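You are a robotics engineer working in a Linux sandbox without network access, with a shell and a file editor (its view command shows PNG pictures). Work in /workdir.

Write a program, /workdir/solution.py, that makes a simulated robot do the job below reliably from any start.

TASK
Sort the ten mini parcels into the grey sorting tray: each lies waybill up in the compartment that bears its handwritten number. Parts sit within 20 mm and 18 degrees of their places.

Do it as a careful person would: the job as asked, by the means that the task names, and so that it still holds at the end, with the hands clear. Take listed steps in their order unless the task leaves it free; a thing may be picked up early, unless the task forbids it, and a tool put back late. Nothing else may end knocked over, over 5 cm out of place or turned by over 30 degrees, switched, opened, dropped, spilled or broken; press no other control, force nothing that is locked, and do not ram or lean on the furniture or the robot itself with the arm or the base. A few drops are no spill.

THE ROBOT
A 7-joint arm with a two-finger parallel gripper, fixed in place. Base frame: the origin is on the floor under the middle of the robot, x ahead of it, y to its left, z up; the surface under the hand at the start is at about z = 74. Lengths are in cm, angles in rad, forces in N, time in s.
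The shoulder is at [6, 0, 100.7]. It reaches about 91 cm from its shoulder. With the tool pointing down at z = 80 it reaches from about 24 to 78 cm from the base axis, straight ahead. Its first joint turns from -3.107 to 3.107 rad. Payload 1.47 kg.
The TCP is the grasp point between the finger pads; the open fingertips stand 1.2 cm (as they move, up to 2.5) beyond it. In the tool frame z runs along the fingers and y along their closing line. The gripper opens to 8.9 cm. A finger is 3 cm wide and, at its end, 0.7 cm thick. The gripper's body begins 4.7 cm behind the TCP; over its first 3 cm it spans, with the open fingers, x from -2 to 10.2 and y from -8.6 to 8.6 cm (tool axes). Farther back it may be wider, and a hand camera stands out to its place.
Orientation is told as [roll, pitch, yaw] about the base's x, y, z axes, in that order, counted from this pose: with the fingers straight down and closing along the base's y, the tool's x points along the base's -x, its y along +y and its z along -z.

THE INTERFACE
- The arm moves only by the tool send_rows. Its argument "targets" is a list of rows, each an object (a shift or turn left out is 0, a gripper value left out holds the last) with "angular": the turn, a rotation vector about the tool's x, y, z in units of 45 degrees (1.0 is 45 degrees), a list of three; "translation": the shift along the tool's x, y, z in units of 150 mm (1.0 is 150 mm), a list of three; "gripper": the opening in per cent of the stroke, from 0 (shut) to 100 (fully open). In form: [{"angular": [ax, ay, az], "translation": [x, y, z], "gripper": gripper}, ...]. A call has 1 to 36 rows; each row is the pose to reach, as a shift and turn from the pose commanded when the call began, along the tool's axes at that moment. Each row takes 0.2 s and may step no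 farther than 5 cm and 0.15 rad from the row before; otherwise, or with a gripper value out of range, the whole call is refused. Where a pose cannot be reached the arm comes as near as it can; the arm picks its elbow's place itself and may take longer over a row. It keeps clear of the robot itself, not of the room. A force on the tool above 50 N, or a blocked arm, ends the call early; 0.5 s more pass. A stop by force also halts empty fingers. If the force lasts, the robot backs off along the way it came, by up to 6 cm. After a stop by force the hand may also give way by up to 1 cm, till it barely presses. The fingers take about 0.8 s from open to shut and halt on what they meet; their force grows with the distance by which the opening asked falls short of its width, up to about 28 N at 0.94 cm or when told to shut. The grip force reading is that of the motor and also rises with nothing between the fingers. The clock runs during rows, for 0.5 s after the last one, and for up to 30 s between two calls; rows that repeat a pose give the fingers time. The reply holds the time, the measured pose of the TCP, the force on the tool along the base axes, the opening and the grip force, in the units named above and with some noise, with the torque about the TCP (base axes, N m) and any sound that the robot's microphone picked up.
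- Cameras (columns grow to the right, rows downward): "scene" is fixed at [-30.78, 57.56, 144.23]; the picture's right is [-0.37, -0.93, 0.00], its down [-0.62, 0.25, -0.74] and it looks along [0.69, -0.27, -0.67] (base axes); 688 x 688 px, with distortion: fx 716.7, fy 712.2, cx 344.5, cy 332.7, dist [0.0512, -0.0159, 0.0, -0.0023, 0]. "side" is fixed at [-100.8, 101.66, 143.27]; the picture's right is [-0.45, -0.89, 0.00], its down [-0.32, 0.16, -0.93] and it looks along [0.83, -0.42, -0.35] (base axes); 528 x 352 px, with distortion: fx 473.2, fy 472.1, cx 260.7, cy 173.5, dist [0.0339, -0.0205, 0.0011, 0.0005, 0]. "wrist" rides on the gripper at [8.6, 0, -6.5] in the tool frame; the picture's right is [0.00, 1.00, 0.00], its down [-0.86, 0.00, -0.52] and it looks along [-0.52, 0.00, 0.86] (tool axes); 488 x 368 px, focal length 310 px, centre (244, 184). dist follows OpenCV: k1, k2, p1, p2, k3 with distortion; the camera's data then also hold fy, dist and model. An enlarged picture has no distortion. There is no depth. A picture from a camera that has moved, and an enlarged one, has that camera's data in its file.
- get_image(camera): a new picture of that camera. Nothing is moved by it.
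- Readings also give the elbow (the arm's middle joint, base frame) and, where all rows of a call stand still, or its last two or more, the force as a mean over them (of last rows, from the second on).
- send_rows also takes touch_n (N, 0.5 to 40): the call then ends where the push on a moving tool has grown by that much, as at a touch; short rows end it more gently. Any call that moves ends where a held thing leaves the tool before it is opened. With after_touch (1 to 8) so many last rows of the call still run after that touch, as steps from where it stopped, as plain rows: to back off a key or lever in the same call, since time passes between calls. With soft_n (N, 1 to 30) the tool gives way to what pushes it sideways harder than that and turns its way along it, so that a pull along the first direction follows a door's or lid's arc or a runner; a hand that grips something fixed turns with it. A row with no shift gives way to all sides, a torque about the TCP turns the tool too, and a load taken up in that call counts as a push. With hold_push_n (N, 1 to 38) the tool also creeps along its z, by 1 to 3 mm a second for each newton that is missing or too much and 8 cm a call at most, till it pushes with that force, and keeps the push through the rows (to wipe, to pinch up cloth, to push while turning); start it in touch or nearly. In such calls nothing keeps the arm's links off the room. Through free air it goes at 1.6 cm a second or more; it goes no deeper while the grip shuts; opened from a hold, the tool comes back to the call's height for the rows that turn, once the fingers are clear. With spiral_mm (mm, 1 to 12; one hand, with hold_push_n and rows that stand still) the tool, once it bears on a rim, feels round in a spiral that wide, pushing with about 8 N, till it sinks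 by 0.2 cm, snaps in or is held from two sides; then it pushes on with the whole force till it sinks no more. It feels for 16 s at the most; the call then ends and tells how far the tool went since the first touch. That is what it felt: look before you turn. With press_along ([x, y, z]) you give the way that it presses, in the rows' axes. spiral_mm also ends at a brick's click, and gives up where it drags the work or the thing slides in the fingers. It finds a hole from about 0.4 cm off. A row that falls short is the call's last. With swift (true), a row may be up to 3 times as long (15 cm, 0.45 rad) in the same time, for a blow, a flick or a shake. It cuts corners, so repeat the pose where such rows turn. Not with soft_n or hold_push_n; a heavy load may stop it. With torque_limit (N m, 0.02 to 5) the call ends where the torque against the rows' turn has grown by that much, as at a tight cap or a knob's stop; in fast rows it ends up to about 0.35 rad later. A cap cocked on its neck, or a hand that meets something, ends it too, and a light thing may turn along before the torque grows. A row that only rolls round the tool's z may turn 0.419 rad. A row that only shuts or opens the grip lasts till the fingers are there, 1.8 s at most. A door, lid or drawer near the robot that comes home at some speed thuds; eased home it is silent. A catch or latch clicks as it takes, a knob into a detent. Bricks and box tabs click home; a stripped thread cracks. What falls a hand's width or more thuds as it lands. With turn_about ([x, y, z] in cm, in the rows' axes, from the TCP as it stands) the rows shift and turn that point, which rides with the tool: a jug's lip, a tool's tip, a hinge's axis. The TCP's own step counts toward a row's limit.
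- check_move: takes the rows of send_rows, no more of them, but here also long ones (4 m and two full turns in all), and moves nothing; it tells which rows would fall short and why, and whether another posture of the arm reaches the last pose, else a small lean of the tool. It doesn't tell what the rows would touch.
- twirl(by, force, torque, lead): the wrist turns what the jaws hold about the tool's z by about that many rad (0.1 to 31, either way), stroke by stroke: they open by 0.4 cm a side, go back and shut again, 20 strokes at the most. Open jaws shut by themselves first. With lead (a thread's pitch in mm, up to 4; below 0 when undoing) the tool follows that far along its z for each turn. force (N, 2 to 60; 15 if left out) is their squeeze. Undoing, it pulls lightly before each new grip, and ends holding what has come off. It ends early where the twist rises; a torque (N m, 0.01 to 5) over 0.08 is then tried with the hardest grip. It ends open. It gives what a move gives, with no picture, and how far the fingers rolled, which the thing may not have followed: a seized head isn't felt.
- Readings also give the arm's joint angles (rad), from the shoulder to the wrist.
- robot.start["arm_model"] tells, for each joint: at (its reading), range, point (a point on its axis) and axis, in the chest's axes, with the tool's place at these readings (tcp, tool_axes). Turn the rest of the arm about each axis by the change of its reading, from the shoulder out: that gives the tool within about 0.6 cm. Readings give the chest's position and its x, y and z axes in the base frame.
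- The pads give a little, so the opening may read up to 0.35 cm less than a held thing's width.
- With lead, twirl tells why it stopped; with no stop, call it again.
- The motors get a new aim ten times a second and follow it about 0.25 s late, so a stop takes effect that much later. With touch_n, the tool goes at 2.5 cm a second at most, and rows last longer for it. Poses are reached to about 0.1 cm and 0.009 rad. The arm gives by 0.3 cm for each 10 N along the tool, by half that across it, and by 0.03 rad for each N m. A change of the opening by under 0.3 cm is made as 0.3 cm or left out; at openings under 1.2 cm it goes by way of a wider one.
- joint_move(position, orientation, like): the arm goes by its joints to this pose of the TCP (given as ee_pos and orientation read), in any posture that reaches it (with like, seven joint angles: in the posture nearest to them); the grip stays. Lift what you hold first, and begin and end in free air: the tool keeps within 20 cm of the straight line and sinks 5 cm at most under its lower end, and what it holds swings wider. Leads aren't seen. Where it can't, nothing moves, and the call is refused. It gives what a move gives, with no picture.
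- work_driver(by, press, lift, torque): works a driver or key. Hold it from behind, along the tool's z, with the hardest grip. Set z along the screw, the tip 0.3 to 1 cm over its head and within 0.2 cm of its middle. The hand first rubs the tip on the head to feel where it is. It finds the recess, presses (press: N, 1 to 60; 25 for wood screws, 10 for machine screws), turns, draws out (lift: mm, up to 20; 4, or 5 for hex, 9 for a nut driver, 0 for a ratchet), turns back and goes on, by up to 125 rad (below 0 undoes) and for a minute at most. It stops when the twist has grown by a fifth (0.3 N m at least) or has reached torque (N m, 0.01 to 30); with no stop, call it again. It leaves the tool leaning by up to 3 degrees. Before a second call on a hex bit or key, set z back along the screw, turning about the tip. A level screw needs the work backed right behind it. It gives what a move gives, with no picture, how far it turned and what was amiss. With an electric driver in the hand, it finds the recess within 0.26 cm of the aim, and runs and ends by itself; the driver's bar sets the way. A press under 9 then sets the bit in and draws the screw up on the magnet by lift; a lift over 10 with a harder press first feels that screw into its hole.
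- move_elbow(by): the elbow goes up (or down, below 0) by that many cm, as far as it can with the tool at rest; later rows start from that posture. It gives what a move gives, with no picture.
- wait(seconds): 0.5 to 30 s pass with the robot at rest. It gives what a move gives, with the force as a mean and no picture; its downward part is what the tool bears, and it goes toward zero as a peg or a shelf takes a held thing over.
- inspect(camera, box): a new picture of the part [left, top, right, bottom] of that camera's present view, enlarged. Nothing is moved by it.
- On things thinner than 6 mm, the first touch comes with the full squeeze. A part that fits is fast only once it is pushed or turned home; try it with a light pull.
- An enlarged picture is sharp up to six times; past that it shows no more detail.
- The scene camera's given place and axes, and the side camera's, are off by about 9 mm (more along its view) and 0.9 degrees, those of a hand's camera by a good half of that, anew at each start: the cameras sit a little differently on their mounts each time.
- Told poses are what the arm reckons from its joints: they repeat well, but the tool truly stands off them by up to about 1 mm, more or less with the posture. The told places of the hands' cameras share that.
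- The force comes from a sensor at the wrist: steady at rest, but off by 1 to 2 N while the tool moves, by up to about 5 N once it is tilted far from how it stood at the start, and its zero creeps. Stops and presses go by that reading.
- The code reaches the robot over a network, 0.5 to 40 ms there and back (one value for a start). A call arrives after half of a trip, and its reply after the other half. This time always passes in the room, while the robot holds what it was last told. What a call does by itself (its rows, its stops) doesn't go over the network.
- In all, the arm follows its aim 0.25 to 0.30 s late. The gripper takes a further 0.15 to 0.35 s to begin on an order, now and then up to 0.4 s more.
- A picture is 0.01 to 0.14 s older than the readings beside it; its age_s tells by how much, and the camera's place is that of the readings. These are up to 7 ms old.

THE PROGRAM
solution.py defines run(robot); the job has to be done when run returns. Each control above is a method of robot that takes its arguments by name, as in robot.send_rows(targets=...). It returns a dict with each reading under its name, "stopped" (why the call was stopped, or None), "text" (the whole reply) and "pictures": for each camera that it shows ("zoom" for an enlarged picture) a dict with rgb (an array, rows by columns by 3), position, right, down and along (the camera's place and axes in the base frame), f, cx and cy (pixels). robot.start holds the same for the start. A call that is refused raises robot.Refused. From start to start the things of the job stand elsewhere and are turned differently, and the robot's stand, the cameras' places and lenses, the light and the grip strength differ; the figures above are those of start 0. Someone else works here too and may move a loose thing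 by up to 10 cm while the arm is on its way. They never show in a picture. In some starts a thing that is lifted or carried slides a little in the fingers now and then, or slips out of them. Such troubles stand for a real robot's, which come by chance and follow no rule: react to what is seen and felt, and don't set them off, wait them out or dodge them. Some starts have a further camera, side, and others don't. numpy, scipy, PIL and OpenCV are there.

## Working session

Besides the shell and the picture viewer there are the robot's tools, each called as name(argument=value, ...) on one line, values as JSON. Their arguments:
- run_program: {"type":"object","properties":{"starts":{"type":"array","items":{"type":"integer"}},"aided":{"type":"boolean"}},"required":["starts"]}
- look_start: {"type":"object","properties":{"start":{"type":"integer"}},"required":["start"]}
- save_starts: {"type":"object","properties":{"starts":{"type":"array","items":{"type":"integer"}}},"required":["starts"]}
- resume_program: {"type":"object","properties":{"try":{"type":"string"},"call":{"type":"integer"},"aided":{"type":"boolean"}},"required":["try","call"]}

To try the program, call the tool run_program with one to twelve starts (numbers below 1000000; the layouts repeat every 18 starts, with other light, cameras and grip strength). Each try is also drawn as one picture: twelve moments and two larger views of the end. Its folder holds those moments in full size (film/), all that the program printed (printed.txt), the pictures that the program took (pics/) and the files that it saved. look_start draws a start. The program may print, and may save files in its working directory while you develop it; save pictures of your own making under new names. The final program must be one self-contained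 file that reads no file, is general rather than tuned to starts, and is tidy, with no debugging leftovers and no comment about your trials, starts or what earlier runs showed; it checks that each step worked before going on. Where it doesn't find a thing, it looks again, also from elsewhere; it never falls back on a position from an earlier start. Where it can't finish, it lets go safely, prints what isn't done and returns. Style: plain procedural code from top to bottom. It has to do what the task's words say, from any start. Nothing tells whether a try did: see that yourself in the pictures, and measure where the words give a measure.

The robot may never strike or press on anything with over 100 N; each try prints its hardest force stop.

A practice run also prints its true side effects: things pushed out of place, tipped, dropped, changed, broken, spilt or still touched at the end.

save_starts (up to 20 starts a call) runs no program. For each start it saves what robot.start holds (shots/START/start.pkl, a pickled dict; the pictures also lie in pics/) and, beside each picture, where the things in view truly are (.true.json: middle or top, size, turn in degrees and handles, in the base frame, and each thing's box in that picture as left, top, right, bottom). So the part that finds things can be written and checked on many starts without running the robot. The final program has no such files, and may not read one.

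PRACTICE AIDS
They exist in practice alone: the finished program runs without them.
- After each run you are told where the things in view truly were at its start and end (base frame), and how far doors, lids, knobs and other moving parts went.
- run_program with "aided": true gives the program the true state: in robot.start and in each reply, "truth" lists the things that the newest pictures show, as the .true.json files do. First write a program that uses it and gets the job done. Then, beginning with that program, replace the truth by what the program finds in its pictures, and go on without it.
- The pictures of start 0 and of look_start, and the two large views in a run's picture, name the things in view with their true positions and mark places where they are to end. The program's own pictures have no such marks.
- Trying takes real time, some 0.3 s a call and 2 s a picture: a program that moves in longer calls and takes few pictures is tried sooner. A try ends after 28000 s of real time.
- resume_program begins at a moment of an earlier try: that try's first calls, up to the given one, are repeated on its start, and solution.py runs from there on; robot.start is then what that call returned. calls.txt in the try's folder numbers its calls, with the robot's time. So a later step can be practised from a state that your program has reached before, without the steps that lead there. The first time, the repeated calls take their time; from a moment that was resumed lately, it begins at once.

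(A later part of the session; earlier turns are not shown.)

```bash
cd /workdir && ls dev runs | head -80 && wc -l dev/*.py && cat dev/t_nudge.py && cat dev/debug.py
```

```text
dev:
bak1
base0.py
build.sh
collect.py
debug.py
final.py
p1_head.py
p2_arm.py
p3_move.py
p4_see.py
p5_read.py
p6_find.py
p7_plan.py
p8_act.py
probe.py
sub.py
t_drop.py
t_nudge.py
t_room.py
t_slide.py

runs:
002_start0
003_start0
004_start14
005_start14
006_start0
006_start1
006_start12
006_start14
006_start2
006_start6
007_start14
007_start2
008_start14
009_start0
009_start1
009_start2
009_start3
009_start4
009_start5
010_start3
011_start3
012_start10
012_start11
012_start12
012_start13
012_start15
012_start16
012_start17
012_start3
012_start6
012_start7
012_start8
012_start9
013_start7
014_start7
015_start10
015_start13
015_start15
015_start2
015_start4
015_start7
016_start1
016_start10
016_start13
016_start2
016_start4
016_start5
018_start0
018_start10
018_start180
018_start185
018_start188
018_start189
018_start192
018_start193
018_start194
018_start196
    28 dev/base0.py
    29 dev/collect.py
    69 dev/debug.py
  1902 dev/final.py
   102 dev/p1_head.py
   144 dev/p2_arm.py
   113 dev/p3_move.py
   288 dev/p4_see.py
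   170 dev/p5_read.py
   318 dev/p6_find.py
   342 dev/p7_plan.py
   425 dev/p8_act.py
    26 dev/probe.py
     6 dev/sub.py
    16 dev/t_drop.py
    21 dev/t_nudge.py
     8 dev/t_room.py
    22 dev/t_slide.py
  4029 total

_lower=lower; _rng=[None]; _seen=set(); _force=[0]
def lower(s,tool,allowance):
    if _rng[0] is None: _rng[0]=np.random.default_rng(int(abs(s.table.pose[0,3])*1e4))
    rng=_rng[0]; parcel,grasp=s.held
    if allowance<1 and parcel.place not in _seen and (rng.random()<0.5 or s.numbers[parcel.place] in (52,85)):
        _seen.add(parcel.place); C=compartments(s)[parcel.place]
        opts=[C[:3,0]*k*((11.7-parcel.size[0])/2+0.6) for k in (1,-1)]+[C[:3,1]*k*((6.9-parcel.size[1])/2+0.6) for k in (1,-1)]
        for k in rng.permutation(4):
            t=frame(origin=opts[k]+2.1*UP)@tool; ab=raised(t,s.tool[2,3]-t[2,3])
            if hand_clearance(s,np.array([t,ab]),s.gap+0.7,obstacles(s,parcel)).min()>0.1 and room_clearance(s,placed(t@grasp.hold,skin(parcel.size)),0,[p for p in s.parcels if p is not parcel])>0.3:
                follow(s,[ab,t],step=0.6); L('MISPLACE',k,s.numbers[parcel.place])
                parcel.pose=s.tool@grasp.hold; release(s,0.7); lose(s,parcel); _force[0]=2
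                raise Trouble('test')
    return _lower(s,tool,allowance)
_ps=plan_step
def plan_step(s,parcel):
    if _force[0] and not on_table(s,parcel):
        _force[0]-=1; s.setbacks.append(parcel.pose[:3,3]) if not setbacks(s,parcel) else None; return None
    _force[0]=0
    return _ps(s,parcel)


# ======== development logging (not part of the final program)
import pickle, time, traceback, os
_log=open('log.txt','w'); _t0=time.time(); _S=[None]; _pics=[]; _events=[]
np.set_printoptions(precision=2,suppress=True,linewidth=200)
def L(*a):
    print(f'[{time.time()-_t0:5.0f} c{_calls[0]}]',*a,file=_log,flush=True)
_calls=[0]
def desc(s,p):
    if p is None: return 'None'
    x=local(s.table.pose,p.pose[:3,3]); n=getattr(p,'place',None)
    return f"#{s.numbers[n] if n is not None else '?'} tb({x[0]:.1f},{x[1]:.1f}) z{p.pose[2,3]-s.floor:.2f} up{p.pose[2,:3]} size{p.size}"
def eul(T): return np.degrees(Rotation.from_matrix(T[:3,:3]@TOOL_DOWN).as_euler('ZXY')).round(0)
def _wrap(name,after=None,before=None):
    f=globals()[name]
    def g(*a,**k):
        if before: before(*a,**k)
        t=time.time(); r=f(*a,**k)
        if after: after(r,time.time()-t,*a,**k)
        return r
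    globals()[name]=g
def _state(s):
    import copy
    return copy.deepcopy({k:v for k,v in vars(s).items() if k not in('robot','digits','chance')})
def _wv(r,t,s,picture):
    if not any(p is picture for p,_ in _pics): _pics.append((picture,dict(call=_calls[0],state=_state(s))))
_wrap('wrist_view',_wv)
_wrap('get_bearings',lambda r,t,s:(L('bearings corr',s.correction[:3,3],np.degrees(Rotation.from_matrix(s.correction[:3,:3]).as_rotvec()),'floor',round(s.floor,2),'table',s.table.pose[:2,3],s.table.size,'tray',s.tray.pose[:3,3],local(s.table.pose,s.tray.pose[:3,3]),s.numbers),[L('   ',desc(s,p)) for p in s.parcels]))
_wrap('refit_parcel',lambda r,t,s,p,v,*a,**k:L('  refit',len(v),'views good',r.good,'share %.2f'%r.share,'moved %.2f %.2f'%apart(r.box.pose,p.pose),r.box.size))
_wrap('study',lambda r,t,s,p:L('study ->',desc(s,r),'misfit',None if r.misfit is None else np.sort(r.misfit)[:2]),lambda s,p:L('STUDY',desc(s,p),'n',len(s.parcels)))
_wrap('plan_carry',lambda r,t,s,p,g,goals:L(f'  plan {t:.1f}s grasps {len(g)} goals {len(goals.poses)} tray {goals.in_tray} ->',None if r is None else f"grasp {eul(r.grasp.tool)} {getattr(r.grasp,'kind',[0]*4)[3]} open {r.grasp.opening:.1f} cost {r.grasp.cost:.1f} goal {local(s.table.pose,r.goal[:3,3])} up {r.goal[2,:3].round(1)} hand {eul(r.route[-1])} level {(r.route[-1]@r.grasp.hold)[2,3]-r.goal[2,3]:.1f}"))
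_h=[None]; _fit=[None]
def _mh(r,t,s):
    g=s.held[1]; d=np.linalg.inv(frame(origin=_h[0][:3,3]))@g.hold; L('  hold shift',d[:3,3],'turn',np.degrees(Rotation.from_matrix(g.hold[:3,:3]@_h[0][:3,:3].T).as_rotvec()).round(1),'gap',s.gap,'fit',_fit[0].good,'%.2f'%_fit[0].share)
_wrap('fit_box',lambda r,*a,**k:_fit.__setitem__(0,r))
_wrap('measure_hold',_mh,lambda s:_h.__setitem__(0,s.held[1].hold))
_c=[0]
_wrap('squeeze',lambda r,t,s,w:L('  squeeze',r,'steps',_calls[0]-_c[0],'gap',s.gap,'of %.2f asked %.2f'%(w,s.asked),'F',s.grip) if _calls[0]>_c[0] or s.held is None else None,lambda s,w:_c.__setitem__(0,_calls[0]))
_wrap('lower',lambda r,t,s,tool,*a:L('  lowered',r,'dz %.2f'%(s.tool[2,3]-tool[2,3]),'touch' if s.stopped else 'no touch','F',s.grip,s.joints))
_wrap('follow',lambda r,t,s,poses,**k:None if r or k.get('step')==0.12 else L('  follow stopped',s.stopped,k,'off %.2f %.2f'%apart(s.tool,poses[-1]),s.joints))
_wrap('travel',lambda r,t,s,g:None if r else L('  travel failed',g))
_p=[None]
def _pl(r,t,s,plan):
    p=_p[0]; L('placed',desc(s,p),'sorted',is_sorted(s,p),(np.linalg.inv(compartments(s)[p.place])@p.pose)[:3,3] if p.place is not None else '')
_wrap('place',_pl,lambda s,plan:_p.__setitem__(0,s.held[0]))
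_wrap('search_stray',lambda r,t,s,*a:L('  stray',desc(s,r),None if r is None else local(s.tray.pose,r.pose[:3,3])))
_wrap('plan_slide',lambda r,t,s,p:L('  SLIDE',None if r is None else (r.shift[:3,3],eul(r.tool))))
_wrap('take_stock',lambda r,t,s:L('STOCK',len(s.parcels)))
_wrap('inspect_tray',lambda r,t,s:(L('INSPECT',r),[L('   ',desc(s,p),(np.linalg.inv(compartments(s)[p.place])@p.pose)[:3,3] if p.place is not None else '') for p in s.parcels]))
_ti=Trouble.__init__
def _tinit(self,m): _ti(self,m); L('TROUBLE',m); _events.append(m)
Trouble.__init__=_tinit
class _Robot:
    def __init__(s,r): s._r=r; s.start=r.start; s.Refused=r.Refused
    def __getattr__(s,n):
        def f(**k):
            _calls[0]+=1
            try: r=getattr(s._r,n)(**k)
            except s._r.Refused as e: L('  REFUSED',n,e); raise
            extra=[x for x in r if x not in ('stopped','text','t','ee_pos','orientation','force','mean force','wrist_torque','finger_gap','grasp_force','joint angles','elbow','chest position','chest axes','pictures','truth','taken',"joints allow a turn about the tool's z of") and 'times' not in x and x!='stops so far' and not x.startswith('stopped in row')]
            if extra: L('  extra',n,{x:r[x] for x in extra})
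            return r
        return f
_run=run
def run(robot):
    try: _run(_Robot(robot))
    finally:
        L('END'); pickle.dump([({k:v for k,v in p.items() if k!='rgb'},m) for p,m in _pics],open('pics.pkl','wb'))
```

```bash
cd /workdir && cat dev/p1_head.py dev/p2_arm.py dev/p3_move.py
```

```text
"""Sort ten mini parcels into the tray: waybill up, each on its handwritten number.

Lengths are in cm, angles in rad. A pose is a 4 x 4 matrix in the base frame. A box has a
pose (of its middle) and a size; a parcel's x is its length and its z leaves the waybill.
All that is known of the robot and the room is kept in one record, s.
"""
import contextlib
import itertools
from types import SimpleNamespace as Record

import cv2
import numpy as np
from scipy import interpolate, ndimage, optimize
from scipy.spatial.transform import Rotation

TABLE_Z = 74.0                            # nominal; measured on the tray's foot
TRAY_SIZE = np.array([36.3, 24.1, 1.9])
TRAY_SHEET = 0.3                          # thickness of its floor and walls
COLUMNS, ROWS = 5, 2
COMPARTMENT = (TRAY_SIZE[:2] - TRAY_SHEET) / [COLUMNS, ROWS]
PARCEL_COUNT = 10
SMALLEST, LARGEST = np.array([8.2, 4.5, 3.0]), np.array([11.2, 6.0, 5.1])
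ROUNDING = 0.15                           # a parcel's edges lie this far inside its faces
WAYBILL_BORDER = np.array([1.7, 0.7, 0])  # a waybill is about this much smaller than its face
STROKE = 8.9
CAMERA_MAST = np.array([-12.0, 12.0])     # on the robot's own stand
UP = np.array([0.0, 0.0, 1.0])
TOOL_DOWN = np.diag([-1.0, 1.0, -1.0])
CORNERS = np.array(list(itertools.product((-0.5, 0.5), repeat=3)))


class Trouble(Exception):
    """A step did not work out; the text tells which."""


# ---------------------------------------------------------------- geometry

def frame(axes=np.eye(3), origin=(0, 0, 0)):
    axes, origin = np.asarray(axes, float), np.asarray(origin, float)
    pose = np.zeros(np.broadcast_shapes(axes.shape[:-2], origin.shape[:-1]) + (4, 4))
    pose[..., :3, :3], pose[..., :3, 3], pose[..., 3, 3] = axes, origin, 1
    return pose


def turn(vector):
    return Rotation.from_rotvec(vector).as_matrix()


def nudge(step):
    """The pose for a shift and a rotation vector, given as six numbers."""
    return frame(turn(step[3:6]), step[:3])


def raised(pose, height):
    return frame(origin=height * UP) @ pose


def placed(pose, points):
    return points @ np.swapaxes(pose[..., :3, :3], -1, -2) + pose[..., None, :3, 3]


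def local(pose, points):
    return (points - pose[:3, 3]) @ pose[:3, :3]


def unit(vector):
    return vector / np.maximum(np.linalg.norm(vector, axis=-1, keepdims=True), 1e-9)


def wrapped(angle):
    return (angle + np.pi) % (2 * np.pi) - np.pi


def make_box(pose, size):
    return Record(pose=np.array(pose, float), size=np.array(size, float))


def stacked(boxes):
    return np.array([box.pose for box in boxes]), np.array([box.size for box in boxes])


def corners(box):
    return placed(box.pose, CORNERS * box.size)


def half_height(poses, size):
    """How far boxes in these poses reach below their middles."""
    return (np.abs(poses[..., 2, :3]) * size).sum(-1) / 2


def box_distance(box, points):
    """Signed distance of points from a box."""
    over = np.abs(local(box.pose, points)) - box.size / 2
    return np.linalg.norm(np.maximum(over, 0), axis=-1) + np.minimum(over.max(-1), 0)


def apart(a, b):
    """Distance and angle between two poses."""
    return (np.linalg.norm(a[:3, 3] - b[:3, 3]),
            Rotation.from_matrix(a[:3, :3].T @ b[:3, :3]).magnitude())


# ---------------------------------------------------------------- the arm's model

def read_arm(start):
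    model = start["arm_model"]
    chest = frame(np.transpose(start["chest axes"]), start["chest position"])
    axes = unit(np.array(model["axis"]) @ chest[:3, :3].T)
    tool = frame(Rotation.from_matrix(np.transpose(model["tool_axes"])).as_matrix(), model["tcp"])
    low, high = np.transpose(model["range"])
    return Record(at=np.array(model["at"]), low=low, high=high, axes=axes, tool=chest @ tool,
                  points=placed(chest, np.array(model["point"])),
                  cross=np.array([np.cross(np.eye(3), axis) for axis in axes]))


def forward(arm, joints):
    """Tool poses, joint places and joint axes for rows of joint angles."""
    rot, shift = np.tile(np.eye(3), (len(joints), 1, 1)), 0
    angles = (joints - arm.at).T[:, :, None, None]
    points, axes = [], []
    for point, axis, cross, angle in zip(arm.points, arm.axes, arm.cross, angles):
        points.append(rot @ point + shift)
        axes.append(rot @ axis)
        rot = rot @ (np.eye(3) + np.sin(angle) * cross + (1 - np.cos(angle)) * (cross @ cross))
        shift = points[-1] - rot @ point
    return frame(rot, shift) @ arm.tool, np.stack(points, 1), np.stack(axes, 1)


def solve(arm, joints, goals, steps):
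    """Reach the goals with the least joint motion, as the arm does; also tells which got there."""
    for step in range(steps + 1):
        tool, points, axes = forward(arm, joints)
        twist = Rotation.from_matrix(goals[:, :3, :3] @ tool[:, :3, :3].transpose(0, 2, 1))
        error = np.hstack([(goals - tool)[:, :3, 3] / 30, twist.as_rotvec()])
        if step == steps:
            return joints, np.abs(error).max(1) < 0.004
        lever = np.cross(axes, tool[:, None, :3, 3] - points) / 30
        columns = np.concatenate([lever, axes], 2)
        for _ in range(2):
            normal = columns.transpose(0, 2, 1) @ columns + 2e-4 * np.eye(6)
            change = (columns @ np.linalg.solve(normal, error[..., None]))[..., 0]
            change *= 0.5 / np.maximum(np.abs(change).max(1, keepdims=True), 0.5)
            stuck = ((joints >= arm.high) & (change > 0)) | ((joints <= arm.low) & (change < 0))
            if not stuck.any():
                break
            columns = columns * ~stuck[..., None]
        joints = np.clip(joints + change, arm.low, arm.high)


def postures(arm, goals):
    """Elbow-up postures for the goals: which goal each is for, and its joint angles."""
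    if not len(goals):
        return np.zeros(0, int), np.zeros((0, 7))
    wrist = goals[:, :3, 3] - 24 * goals[:, :3, 2] - arm.points[0]
    bearing = np.arctan2(wrist[:, 1], wrist[:, 0])
    roll = wrapped(bearing - np.arctan2(goals[:, 0, 1], -goals[:, 1, 1]))
    seeds = np.tile([0, 0.2, 0, 1.8, 0, 1.1, 0], (len(goals), 1))
    seeds[:, 0], seeds[:, 6] = bearing, roll
    seam = np.flatnonzero(np.abs(roll) > 2.4)
    other = seeds[seam].copy()
    other[:, 6] -= 2 * np.pi * np.sign(roll[seam])
    which = np.r_[np.arange(len(goals)), seam]
    seeds = np.clip(np.vstack([seeds, other]), arm.low, arm.high)
    for _ in range(4):
        seeds = solve(arm, seeds, goals[which], 3)[0]
        seeds[:, 0] += 0.6 * seeds[:, 2] * np.cos(seeds[:, 1])
        seeds[:, 2] *= 0.4
    joints, reached = solve(arm, seeds, goals[which], 12)
    reached &= strain(arm, joints) < 2.5
    return which[reached], joints[reached]


def strain(arm, joints):
    """How awkward a posture is: elbow out, arm stretched, wrist bent back or a joint near its end."""
    room = np.minimum(joints - arm.low, arm.high - joints)
    return (2 * np.abs(np.sin(joints[..., 1]) * np.sin(joints[..., 2]))
            + np.maximum(0.8 - joints[..., 3], 0) * 10 + np.maximum(0.2 - joints[..., 5], 0) * 3
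            + np.maximum(0.25 - room, 0).sum(-1) * 3)


def fingertip(gap):
    """How far the fingertips stand beyond the TCP."""
    return np.interp(gap, [3.7, 5.3, 6.4, 7.7, STROKE], [2.5, 2.3, 2.1, 1.7, 1.2])


def hand_balls(gap):
    """The hand as balls (x, y, z, radius) in the tool frame, the fingers' ones first."""
    y, tip = gap / 2, fingertip(gap)
    half = [(x, y + 0.35, tip - z, 0.35) for x in (-1.25, 0, 1.25) for z in (0.35, 1.5, 2.6, 3.7)]
    half += [(0, y + 0.7, tip - z, 0.6) for z in (1.4, 2.5, 3.6)]
    elbow = np.array([0, 4.9 + 0.33 * gap, tip - 6.2 - 0.2 * gap, 0.9])
    knuckle = np.array([0, y + 1.0, tip - 4.6, 0.9])
    half += [knuckle + (elbow - knuckle) * k for k in (0, 0.33, 0.67, 1)]
    half += [(0, 3.0, -7.0, 2.3), (0, 2.5, -10.5, 3.0), (0, 1.5, -14, 3.8)]
    middle = [(0, 0, -7.0, 2.4), (0, 0, -17, 5.0), (0, 0, -22, 4.5), (0, 0, -26, 4.5),
              (-3.9, 0, -9.2, 2.2), (-3.9, 0, -11, 2.2), (8.8, 0, -7.4, 2.5), (6.0, 0, -11, 1.5)]
    return np.vstack([half, np.array(half) * [1, -1, 1, 1], middle])


def arm_balls(arm, joints):
    """Tool poses, and the arm's links as ball middles and radii."""
    tool, points, axes = forward(arm, joints)
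    elbow, wrist = points[:, 3], points[:, 4]
    middles = [(points[:, 1] + points[:, 2]) / 2, points[:, 2], elbow, wrist - 26 * axes[:, 4],
               wrist - 17 * axes[:, 4], wrist - 9 * axes[:, 4], wrist + 2.5 * axes[:, 5],
               wrist - 2.5 * axes[:, 5], (wrist + points[:, 6]) / 2 - 4 * axes[:, 6]]
    return tool, np.stack(middles, 1), np.array([6.5, 7, 7, 6, 6, 6, 5.5, 5.5, 5])


def room_clearance(s, middles, radii, boxes):
    """Least distance, up to 3, of each set of balls from the table, the walls and the boxes.

    All sides of the table but the robot's count as walls."""
    x, y, z = np.moveaxis(local(s.table.pose, middles), -1, 0)
    length, depth, thickness = s.table.size
    free = np.minimum(length / 2 - np.abs(x), depth / 2 - y) - s.doubt
    free = np.minimum(free, z - thickness / 2)
    for box in boxes:
        low, high = corners(box).min(0) - 3, corners(box).max(0) + 3
        near = middles[..., 2] - radii < high[2]
        for k in range(2):
            near &= (middles[..., k] + radii > low[k]) & (middles[..., k] - radii < high[k])
        free[near] = np.minimum(free[near], box_distance(box, middles[near]))
    return np.minimum((free - radii).min(-1), 3.0)


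def hand_clearance(s, tools, gap, boxes):
    balls = hand_balls(gap)
    return room_clearance(s, placed(tools, balls[:, :3]), balls[:, 3], boxes)


def arm_clearance(s, joints, boxes):
    """Least distance of the links from the room, and of links and hand from the robot's stand."""
    tool, middles, radii = arm_balls(s.arm, joints)
    mast = np.linalg.norm(middles[..., :2] - CAMERA_MAST, axis=-1) - radii - 3.5
    balls = hand_balls(STROKE)
    ends = np.concatenate([placed(tool, balls[:, :3]), middles[:, 5:]], 1)
    reach = np.linalg.norm(ends[..., :2] - s.arm.points[0, :2], axis=-1)
    column = reach - np.r_[balls[:, 3], radii[5:]] - 9
    return np.minimum.reduce([room_clearance(s, middles, radii, boxes), mast.min(1), column.min(1)])


def obstacles(s, but=None):
    return [box for box in [s.tray] + s.parcels if box is not None and box is not but]


# ---------------------------------------------------------------- moving

def note(s, reply):
    """Keep the readings of a reply."""
    axes = Rotation.from_euler("xyz", reply["orientation"]).as_matrix() @ TOOL_DOWN
    s.tool, s.joints = frame(axes, reply["ee_pos"]), np.array(reply["joint angles"])
    s.gap, s.grip, s.stopped = reply["finger_gap"], reply["grasp_force"], reply["stopped"]
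    return reply


def follow(s, poses, step=3.0, angle=0.12, **options):
    """Take the tool along straight lines through the poses; False if the arm was stopped."""
    knots = np.array([s.tool, *poses])
    shifts = np.diff(knots[:, :3, 3], axis=0)
    twists = Rotation.from_matrix(knots[1:, :3, :3] @ knots[:-1, :3, :3].transpose(0, 2, 1)).as_rotvec()
    spans = np.maximum(np.linalg.norm(shifts, axis=1) / step, np.linalg.norm(twists, axis=1) / angle)
    clock = np.r_[0, np.cumsum(spans + 1e-6)]
    places = np.interp(np.linspace(0, clock[-1], int(clock[-1]) + 2)[1:], clock, np.arange(len(knots)))
    leg = np.minimum(places.astype(int), len(spans) - 1)
    share = (places - leg)[:, None]
    path = frame(turn(share * twists[leg]) @ knots[leg, :3, :3], knots[leg, :3, 3] + share * shifts[leg])
    for part in np.array_split(path, int(np.ceil(len(path) / 36))):
        rows = [{"translation": (move[:3, 3] / 15).tolist(),
                 "angular": (Rotation.from_matrix(move[:3, :3]).as_rotvec() * 4 / np.pi).tolist()}
                for move in np.linalg.inv(s.tool) @ part]
        note(s, s.robot.send_rows(targets=rows, **options))
        distance, twist = apart(s.tool, part[-1])
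        if s.stopped or distance > 0.8 or twist > 0.06:
            return False
    return True


def set_grip(s, gap):
    s.asked = float(np.clip(gap, 0, STROKE))
    note(s, s.robot.send_rows(targets=[{"gripper": 100 * s.asked / STROKE}]))


def squeeze(s, width):
    """Close in small steps to a grip that spares a carton; False if nothing that wide is met."""
    while s.grip < 7 and s.gap - s.asked < 0.4:
        if s.gap < width - 0.7:
            return False
        set_grip(s, min(s.asked - 0.31, s.gap - 0.42))
    return True


def joint_way(s, goal):
    """Postures that lead the empty hand to a goal posture clear of everything, or None."""
    boxes, shares = obstacles(s), np.linspace(0, 1, 21)[:, None]

    def clearance(joints):
        tools = forward(s.arm, joints)[0]
        return np.minimum(hand_clearance(s, tools, s.gap, boxes), arm_clearance(s, joints, boxes))

    ends = clearance(np.array([s.joints, goal])) - 0.2
    needed = np.minimum(np.minimum(ends[0] + 8 * shares, ends[1] + 8 * (1 - shares)), 2.5)[:, 0]
    if (clearance(s.joints + shares * (goal - s.joints)) >= needed).all():
        return [goal]
    rng = np.random.default_rng(0)
    for spread in (0.15, 0.3, 0.5):
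        detours = rng.normal(0, spread, (60, 7)) * [1, 1, 0.3, 1, 0.6, 1, 1]
        for detour in sorted(detours, key=np.linalg.norm):
            vias = [np.clip(s.joints + k * (goal - s.joints) + detour, s.arm.low, s.arm.high)
                    for k in (0.15, 0.85)]
            knots = np.array([s.joints, *vias, goal])
            line = [np.interp(shares[:, 0], [0, 0.2, 0.8, 1], column) for column in knots.T]
            if (clearance(np.transpose(line)) >= needed).all():
                return vias + [goal]
    return None


def travel(s, goal):
    """Go to a posture by the joints; False if there is no way."""
    way = joint_way(s, goal)
    for joints in way or []:
        tool = forward(s.arm, joints[None])[0][0]
        angles = Rotation.from_matrix(tool[:3, :3] @ TOOL_DOWN).as_euler("xyz")
        try:
            note(s, s.robot.joint_move(position=tool[:3, 3].tolist(), orientation=angles.tolist(),
                                       like=joints.tolist()))
        except s.robot.Refused:
            return False
        if s.stopped:
            raise Trouble(f"the arm was stopped on its way: {s.stopped}")
    return way is not None


def aim_camera(s, target, eyes):
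    """Look at the target, with open fingers, from about the first eye place that can be taken."""
    eyes = np.array(eyes)
    spins = np.arange(12) * np.pi / 6
    along = np.repeat(unit(target - eyes), len(spins), 0)
    level = np.tile(np.c_[np.cos(spins), np.sin(spins), 0 * spins], (len(eyes), 1))
    right = unit(np.cross(level, along))
    cameras = frame(np.stack([right, np.cross(along, right), along], 2),
                    np.repeat(eyes, len(spins), 0))
    tools = cameras @ np.linalg.inv(s.mount)
    boxes = obstacles(s)
    usable = np.flatnonzero((hand_clearance(s, tools, STROKE, boxes) > 2.5)
                            & (tools[:, 2, 2] < -0.6))
    if not len(usable):
        return False
    which, joints = postures(s.arm, tools[usable])
    which = usable[which]
    cost = (np.abs(joints - s.joints).max(1) + strain(s.arm, joints) + 4 * tools[which, 2, 2]
            + 3 * (which // len(spins)))
    clear = arm_clearance(s, joints, boxes) > 2.5
    arrived = any(travel(s, joints[k]) for k in [k for k in np.argsort(cost) if clear[k]][:4])
    if arrived and s.gap < STROKE - 0.15:
        set_grip(s, STROKE)
    return arrived
```

```bash
cd /workdir && cat dev/p7_plan.py
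```

```text
# ---------------------------------------------------------------- planning a pick and a place

HOVER = 9.0                               # the hand starts and ends a grasp this far back
SAG, DEEP_SAG = 1.3, 4.5                  # how far a held parcel may hang lower than is known
UPRIGHT = np.radians([-30, -20, -10, 0, 10, 20, 30])        # leans of the hand to carry a parcel
SLANTED = np.radians([-60, -50, -40, -30, 30, 40, 50, 60])  # and to give it a quarter turn


def setbacks(s, parcel):
    """How often a step went wrong with a parcel at this place."""
    return sum(np.linalg.norm(spot - parcel.pose[:3, 3]) < 3 for spot in s.setbacks)


def backed(tools, distance):
    return tools @ frame(origin=-distance * UP)


def withdrawn(tools, distance):
    """Tool poses drawn upward out of a grasp, with the pads kept in their planes."""
    y = tools[..., :3, 1]
    return frame(origin=distance * unit(UP - y[..., 2:] * y)) @ tools


def tilt_cost(upward):
    """The cost of a tool's lean from the vertical, from the upward part of its z."""
    lean = np.arccos(np.clip(-upward, -1, 1))
    return np.where(lean < 1.12, 0.8 * lean + lean ** 2, np.inf)


def grasp_poses(size, pose, axis, sign, lean, roll, offset, depth):
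    """Tool poses that close along an axis of a parcel. The tool leans about that axis and rolls
    about its own x; it aims offset along the parcel, with the fingertips depth into it."""
    y = sign[:, None] * pose[:3, axis]
    z = unit(y[:, 2:] * y - UP)
    axes = np.stack([np.cross(y, z), y, z], 2) @ turn(lean[:, None] * [0, 1, 0])
    aim, back = offset[:, None] * [1.0, 0, 0], -axes[:, :, 2] @ pose[:3, :3]
    entry = ((size / 2 - np.sign(back) * aim) / (np.abs(back) + 1e-9)).min(1)
    pads = frame(axes, placed(pose, aim + back * (entry - depth / 2)[:, None]))
    tip = (depth / 2 - fingertip(size[axis]))[:, None] * UP
    return pads @ frame(turn(roll[:, None] * [1, 0, 0])) @ frame(origin=tip), pads @ frame(origin=tip)


def grasp_options(s, parcel, leans, others):
    """The grasps of a parcel, with these leans, that are within reach and clear of other things."""
    boxes, options = others + [parcel], []
    rolls = np.radians([0, -5, 5, -10, 10, -16, 16, -23, 23])
    grid = itertools.product((-1, 1), leans, rolls, (0, -1.2, 1.2, -2.4, 2.4), (3.4, 2.8, 2.3, 1.9, 1.6, 1.3))
    sign, lean, roll, offset, depth = np.transpose(list(grid))
    for axis, (spare, extra) in itertools.product((1, 2), ((2.2, 0), (3.3, 0.3), (1.0, 1.0))):
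        if abs(parcel.pose[2, axis]) > 0.72:
            continue
        opening = min(parcel.size[axis] + spare, STROKE)
        tools, squared = grasp_poses(parcel.size, parcel.pose, axis, sign, lean, roll, offset, depth)
        room = hand_clearance(s, tools, opening, boxes)
        cost = (extra + 0.3 * np.abs(offset) - 2 * np.log(depth) + 8 * np.abs(roll) + tilt_cost(tools[:, 2, 2])
                + 0.6 * (lean < -0.3) - np.minimum(room, 0.7))
        good = np.flatnonzero((room > 0.2) & np.isfinite(cost))
        for gap, distance, near in ((opening, 3, boxes), (opening, HOVER, boxes), (parcel.size[axis], 0, others)):
            good = good[hand_clearance(s, backed(tools[good], distance), gap, near) > 0.2]
        which, joints = postures(s.arm, tools[good])
        if not len(which):
            continue
        which = good[which]
        hover, reached = solve(s.arm, joints, backed(tools[which], HOVER), 5)
        reached &= (strain(s.arm, hover) < 2.5) & (arm_clearance(s, joints, boxes) > 1.5)
        reached &= arm_clearance(s, hover, boxes) > 1.5
        holds = np.linalg.inv(squared) @ parcel.pose
        total = cost[which] + strain(s.arm, joints)
        options += [Record(tool=tools[k], joints=joints[n], hover=hover[n], hold=holds[k], cost=total[n],
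                           width=parcel.size[axis], opening=opening, sag=SAG if on_table(s, parcel) else DEEP_SAG,
                           kind=(axis, sign[k], lean[k], depth[k], joints[n, 6] > 0))
                    for n, k in enumerate(which) if reached[n]]
    cheapest = {}
    for option in sorted(options, key=lambda option: option.cost):
        cheapest.setdefault(option.kind, option)
    for option in cheapest.values():
        option.cost += s.chance.uniform(0, 0.7 * setbacks(s, parcel))
    return list(cheapest.values())


def tray_goals(s, parcel):
    """Poses in which to let a parcel go in its compartment: flat, or tipped about a long edge
    to keep the hand off a wall."""
    floor, (_, width, height) = compartments(s)[parcel.place], parcel.size
    slack = max((COMPARTMENT[0] - TRAY_SHEET - width) / 2 - 0.3, 0)
    goals = []
    for way, roll, shift, lift in itertools.product((0, np.pi), np.radians([0, 7, -7, 12, -12, 17, -17, 21, -21, 25, -25]),
                                                    (0, -0.5, 0.5, -1, 1), (0, 0.4, 0.9)):
        edge = np.array([0, -np.sign(roll) * width / 2, 0])
        pose = (floor @ frame(turn([roll, 0, 0]), edge + [0, shift * min(slack, 0.6), lift])
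                @ frame(turn(way * UP), height / 2 * UP - edge))
        goals.append((pose, 10 * abs(roll) + 0.5 * abs(shift) + 1.5 * lift))
    return Record(poses=np.array([g[0] for g in goals]), costs=np.array([g[1] for g in goals]),
                  in_tray=True)


def table_goals(s, parcel, ups):
    """Free places on the table for a parcel with one of these of its axes upward, from which
    its next step can be taken."""
    boxes, poses, costs = obstacles(s, parcel), [], []
    length, depth, _ = s.table.size
    spots = table_grid(s, 0, 3.5).reshape(-1, 3)
    x, y, _ = local(s.table.pose, spots).T
    room = np.min([box_distance(box, spots + UP) for box in boxes]
                  + [length / 2 - np.abs(x) - 3, depth / 2 - np.abs(y) - 3], 0)
    reach = np.linalg.norm(spots[:, :2] - s.arm.points[0, :2], axis=1)
    worth = (0.02 * np.linalg.norm(spots - parcel.pose[:3, 3], axis=1) - 0.2 * np.minimum(room, 11)
             + 0.06 * np.maximum(np.abs(reach - 48) - 8, 0))
    best = [k for k in np.argsort(worth) if room[k] > 4][:36]
    for up in ups:
        side = np.roll(np.abs(up), 1)
        rest = np.array([side, np.cross(up, side), up], float)
        axes = turn(np.arange(12)[:, None] * np.pi / 6 * UP) @ s.table.pose[:3, :3] @ rest
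        middles = spots[best] + half_height(rest, parcel.size) * UP
        found = frame(axes, middles[:, None]).reshape(-1, 4, 4)
        free = room_clearance(s, raised_skin(found, parcel.size), 0, boxes) > 1.5
        ready = np.zeros(len(found), bool)
        for axis, hold in next_holds(parcel.size, rest):
            tools = found @ hold
            open_gap = parcel.size[axis] + 2.2
            good = np.flatnonzero(free & ~ready & (hand_clearance(s, tools, open_gap, boxes) > 0.5)
                                  & (hand_clearance(s, backed(tools, HOVER), open_gap, boxes) > 2))
            which, joints = postures(s.arm, tools[good])
            if len(which):
                hover, reached = solve(s.arm, joints, backed(tools[good[which]], HOVER), 5)
                reached &= np.maximum(strain(s.arm, joints), strain(s.arm, hover)) < 1
                reached &= np.minimum(arm_clearance(s, joints, boxes), arm_clearance(s, hover, boxes)) > 2.5
                ready[good[which[reached]]] = True
        poses.append(found[free])
        costs.append((np.repeat(worth[best], 12) + 4 * ~ready)[free])
    return Record(poses=np.concatenate(poses), costs=np.concatenate(costs), in_tray=False)


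def skin(size):
    """Points all over a box."""
    shares = itertools.product(np.linspace(-0.5, 0.5, 5), (-0.5, 0, 0.5), (-0.5, 0.5))
    return np.array(list(shares)) * size


def raised_skin(poses, size):
    """The points of boxes that rest on the table, lifted to the height of the tray's rim."""
    points = placed(poses, skin(size))
    points[..., 2] = np.maximum(points[..., 2], points[..., 2].min(initial=1e3) + TRAY_SIZE[2])
    return points


def next_holds(size, rest):
    """Closing axes and tool poses, in a parcel's frame, that would serve its next step."""
    up = rest[2]
    if up[2] > 0.5:
        axis, sign, lean = 1, [-1, 1], [0, 0]
    elif abs(up[0]) > 0.5:
        axis, sign, lean = 1, [-1, -1, 1, 1], [-0.7, 0.9, -0.7, 0.9]
    else:
        axis, sign, lean = 1 if abs(up[2]) > 0.5 else 2, [-1, 1], [0.8, 0.8]
    none = np.zeros(len(sign))
    tools = grasp_poses(size, frame(rest), axis, np.array(sign), np.array(lean, float), none, none,
                        none + 2.4)[0]
    holds = np.linalg.inv(frame(rest)) @ tools
    return [(axis, hold) for hold in holds if abs(up[0]) < 0.5 or hold[2, 2] < 0]


def find_route(s, parcel, grasp, goal):
    """Tool poses that carry a held parcel from where it is to above a goal pose of the tool: as
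    low, as short and as little over other things as will do. None if there is no such way."""
    boxes, share = obstacles(s, parcel), np.linspace(0, 1, 41)
    ends = np.array([grasp.tool, goal])
    start, end = ends @ grasp.hold
    first, last = Rotation.from_matrix(ends[:, :3, :3] @ TOOL_DOWN).as_euler("ZXY")
    change = wrapped(last - first)
    bearings = np.arctan2(*(ends[:, :2, 3] - s.arm.points[0, :2]).T[::-1])
    swings = [swing for swing in change[0] + 2 * np.pi * np.array([-1, 0, 1])
              if abs(grasp.joints[6] + wrapped(np.diff(bearings)[0]) - swing) < 3.9]
    vias = np.vstack([(start + end)[:3, 3] / 2, table_grid(s, 0, 8)[1:, 1:].reshape(-1, 3)])
    timings = [(2 * share, share),
               (np.interp(share, [0, 0.33, 0.67, 1], [0, 1, 1, 2]), np.clip(3 * share - 1, 0, 1))]
    bottoms = [pose[2, 3] - half_height(pose, parcel.size) - s.floor for pose in (start, end)]
    lowest = max(bottoms[1] + 1.5, min(bottoms[0] - 1, 10), grasp.sag + 1)
    levels = [level for level in (3.0, 4.3, 7.6, 11.0, 16.0) if level > lowest]
    ways = []
    for via, (along, turned) in itertools.product(vias, timings):
        line = np.transpose([np.interp(along, [0, 1, 2], [start[k, 3], via[k], end[k, 3]]) for k in (0, 1)])
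        points = np.c_[line, 0 * share + s.floor + 1]
        x, y, _ = local(s.table.pose, points).T
        edge = np.minimum(y + s.table.size[1] / 2, s.table.size[0] / 2 - np.abs(x))
        over = sum(box_distance(box, points) < 3 for box in boxes)
        steps = np.linalg.norm(np.diff(line, axis=0), axis=1)
        cost = steps @ (0.02 + 0.04 * over + 0.05 * np.maximum(8 - edge, 0))[1:] + 0.1 * (turned[1] == 0)
        ways += [(cost + 0.2 * level + 0.1 * abs(swing), line, turned, level, swing)
                 for level in levels for swing in swings]
    ways.sort(key=lambda way: way[0])
    tight = np.minimum(hand_clearance(s, ends, grasp.width, boxes),
                       room_clearance(s, placed(raised(ends @ grasp.hold, 3), skin(parcel.size)), 0, [])) - 0.15
    needed = np.minimum(np.minimum(tight[0] + 8 * share, tight[1] + 8 * (1 - share)), 0.9)
    for k in range(0, min(len(ways), 600), 30):
        costs, lines, turned, level, swing = (np.array(part) for part in zip(*ways[k:k + 30]))
        angles = first + turned[..., None] * np.c_[swing, np.tile(change[1:], (len(swing), 1))][:, None]
        axes = Rotation.from_euler("ZXY", angles.reshape(-1, 3)).as_matrix() @ TOOL_DOWN
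        axes = axes.reshape(len(swing), -1, 3, 3) @ grasp.hold[:3, :3]
        heights = s.floor + level[:, None] + half_height(axes, parcel.size)
        carried = frame(axes, np.dstack([lines, heights]))
        paths = carried @ np.linalg.inv(grasp.hold)
        room = np.minimum(hand_clearance(s, paths, grasp.width, boxes),
                          room_clearance(s, placed(raised(carried, -grasp.sag), skin(parcel.size)), 0, boxes))
        clear = (room >= needed).all(1)
        if not clear.any():
            continue
        paths, worst = paths[clear], 0
        joints = np.tile(grasp.joints, (len(paths), 1))
        for tools in [*paths.transpose(1, 0, 2, 3), np.tile(goal, (len(paths), 1, 1))]:
            joints, reached = solve(s.arm, joints, tools, 3)
            reached &= arm_clearance(s, joints, boxes) > 1
            worst = np.maximum(worst, np.where(reached, strain(s.arm, joints), np.inf))
        if worst.min() < 2.7:
            return paths[np.argmin(costs[clear] + np.where(worst < 2.7, worst, np.inf))]
    return None


def plan_carry(s, parcel, grasps, goals):
    """The best of the grasps and goals that go together, with the route between; or None."""
    if not grasps or not len(goals.poses):
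        return None
    boxes = obstacles(s, parcel)
    tools = goals.poses[None] @ np.linalg.inv([grasp.hold for grasp in grasps])[:, None]
    swing = 1 - np.einsum("gi,gki->gk", [grasp.tool[:3, 1] for grasp in grasps], tools[..., :3, 1])
    costs = (np.array([grasp.cost for grasp in grasps])[:, None] + goals.costs
             + tilt_cost(tools[..., 2, 2]) + 0.15 * swing)
    order = np.argsort(costs, axis=None)[:min(np.isfinite(costs).sum(), 20000)]
    tried = []
    for batch in np.array_split(order, len(order) // 500 + 1):
        g, k = np.unravel_index(batch, costs.shape)
        room = np.zeros(len(g))
        for width in {grasp.width for grasp in grasps}:
            same = np.array([grasps[n].width == width for n in g], bool)
            room[same] = hand_clearance(s, tools[g, k][same], width + (0.3 if goals.in_tray else 1.6), boxes)
        good = np.flatnonzero(room > (0.08 if goals.in_tray else 0.4))
        which, joints = postures(s.arm, tools[g, k][good])
        if not len(which):
            continue
        which = good[which]
        total = costs[g, k][which] + strain(s.arm, joints) - 2 * np.minimum(room[which], 0.5)
        above, reached = solve(s.arm, joints, withdrawn(tools[g, k][which], HOVER), 5)
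        tight = np.minimum(arm_clearance(s, joints, boxes), arm_clearance(s, above, boxes)) < 1.5
        total[tight | ~reached] = np.inf
        for n in np.argsort(total)[:np.isfinite(total).sum()]:
            grasp, tool = grasps[g[which[n]]], tools[g[which[n]], k[which[n]]]
            if any(apart(grasp.tool, a)[1] < 0.15 and apart(tool, b)[1] < 0.15 and apart(tool, b)[0] < 8
                   and abs(grasp.joints[6] - roll) < 1 for a, b, roll in tried):
                continue
            route = find_route(s, parcel, grasp, tool)
            if route is not None:
                return Record(grasp=grasp, goals=goals, goal=goals.poses[k[which[n]]], route=route)
            tried.append((grasp.tool, tool, grasp.joints[6]))
            if len(tried) == 10:
                return None
    return None


def drags_on_table(s, parcel, tips):
    """Tool poses just over a parcel's top, each lot with a shift over the table: first the shifts
    after which the parcel can be taken, then the longest."""
    boxes = obstacles(s, parcel)
    headings = turn(np.arange(12)[:, None] * np.pi / 6 * UP) @ s.table.pose[:3, 0]
    moves = np.concatenate([length * headings for length in (1.5, 3, 5, 9, 15, 24)])
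    slid = frame(origin=np.linspace(0, 1, 9)[:, None, None] * moves) @ parcel.pose
    room = room_clearance(s, raised_skin(slid, parcel.size), 0, boxes)
    usable = (room > min(room[0, 0] - 0.2, 0.3)).all(0)
    usable &= local(s.table.pose, slid[-1, :, :3, 3])[:, 1] > 5 - s.table.size[1] / 2
    costs = 0.2 * np.linalg.norm(moves, axis=1) - room[-1]
    costs += s.chance.uniform(0, 0.3 * setbacks(s, parcel), len(costs))
    order = [k for k in np.argsort(costs) if usable[k]]
    freeing = (k for k in order if len(grasp_options(s, make_box(slid[-1, k], parcel.size), UPRIGHT, boxes)) > 5)
    top = parcel.pose[:3, 3] + (half_height(parcel.pose, parcel.size) + 0.5) * UP
    for k in itertools.chain(freeing, order[::-1]):
        way = unit(moves[k])
        behind = (parcel.size / 2 / (np.abs(way @ parcel.pose[:3, :3]) + 1e-9)).min() - 0.8
        yield frame(origin=top - behind * way) @ tips, moves[k]


def pushes_in_tray(s, parcel, tips):
    """Tool poses beside a parcel that is caught on the tray's walls, the lowest lot first, each
    with the shift that lets the parcel sink in between them."""
    offsets = (compartments(s) - parcel.pose)[:, :3, 3] * [1, 1, 0]
    offset = offsets[np.linalg.norm(offsets, axis=1).argmin()]
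    if not 0.4 < np.linalg.norm(offset) < 4:
        return
    behind = np.arange(9, 2, -0.15)[:, None] * -unit(offset)
    for height in np.arange(s.floor + TRAY_SIZE[2] + 0.5, corners(parcel)[:, 2].max() - 0.5, 0.5):
        tools = frame(origin=[*parcel.pose[:2, 3], height] + behind)[:, None] @ tips
        balls = hand_balls(0)
        room = (box_distance(parcel, placed(tools, balls[:, :3])) - balls[:, 3]).min(-1)
        nearest = np.argmax(room < 0.3, axis=0) - 1
        yield tools[nearest, np.arange(len(tips))][nearest >= 0], offset + 0.6 * unit(offset)


def plan_slide(s, parcel):
    """How the shut fingertips can slide a parcel out of a tight place; None if they can't."""
    boxes = obstacles(s, parcel)
    headings = turn(np.arange(12)[:, None] * np.pi / 6 * UP) @ s.table.pose[:3, :3]
    leans = turn(np.concatenate([lean * headings[:, :, 0] for lean in (0.1, 0.35, 0.5, 0.65, 0.8)]))
    tips = backed(frame((leans[:, None] @ headings @ TOOL_DOWN).reshape(-1, 3, 3)), fingertip(0))
    for tools, move in (drags_on_table if on_table(s, parcel) else pushes_in_tray)(s, parcel, tips):
        shifts = frame(origin=np.linspace(0, 1, 9)[:, None] * move)
        stops = np.array([raised(tools, 6), *shifts[:, None] @ tools, shifts[-1] @ raised(tools, 6)])
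        good = np.flatnonzero((hand_clearance(s, stops, 0, boxes) > 0.3).all(0))
        which, hover = postures(s.arm, stops[0, good])
        if not len(which):
            continue
        joints, which = hover, good[which]
        total = tilt_cost(tools[which, 2, 2]) + strain(s.arm, hover)
        for stop in stops[:, which]:
            joints, reached = solve(s.arm, joints, stop, 5)
            total[~reached | (arm_clearance(s, joints, boxes) < 1.5) | (strain(s.arm, joints) > 2.5)] = np.inf
        if np.isfinite(total.min()):
            return Record(hover=hover[total.argmin()], tool=tools[which[total.argmin()]], shift=shifts[-1])
    return None


def upward_axis(pose):
    """The axis of a box that points most nearly up, in its own frame."""
    axis = np.argmax(np.abs(pose[2, :3]))
    return np.eye(3)[axis] * np.sign(pose[2, axis])


def plan_step(s, parcel):
    """A parcel's next step from the table: into the tray if its waybill is up, from its end onto
    its back, and from any other side onto its end. Failing that, to a free place as it lies."""
    up, others, plan = upward_axis(parcel.pose), obstacles(s, parcel), None
    if on_table(s, parcel) and up[2] < 0.5:
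        ups = [UP] if abs(up[0]) > 0.5 else [[1, 0, 0], [-1, 0, 0]]
        plan = plan_carry(s, parcel, grasp_options(s, parcel, SLANTED, others), table_goals(s, parcel, ups))
    elif on_table(s, parcel) and parcel.place is not None and compartment_is_free(s, parcel):
        plan = plan_carry(s, parcel, grasp_options(s, parcel, UPRIGHT, others), tray_goals(s, parcel))
    return plan or plan_carry(s, parcel, grasp_options(s, parcel, UPRIGHT, others), table_goals(s, parcel, [up]))


def compartment_is_free(s, parcel):
    space = make_box(raised(compartments(s)[parcel.place], 4), [11, 6, 8])
    return all(box_distance(space, placed(other.pose, skin(other.size))).min() > 0
               for other in s.parcels if other is not parcel)
```

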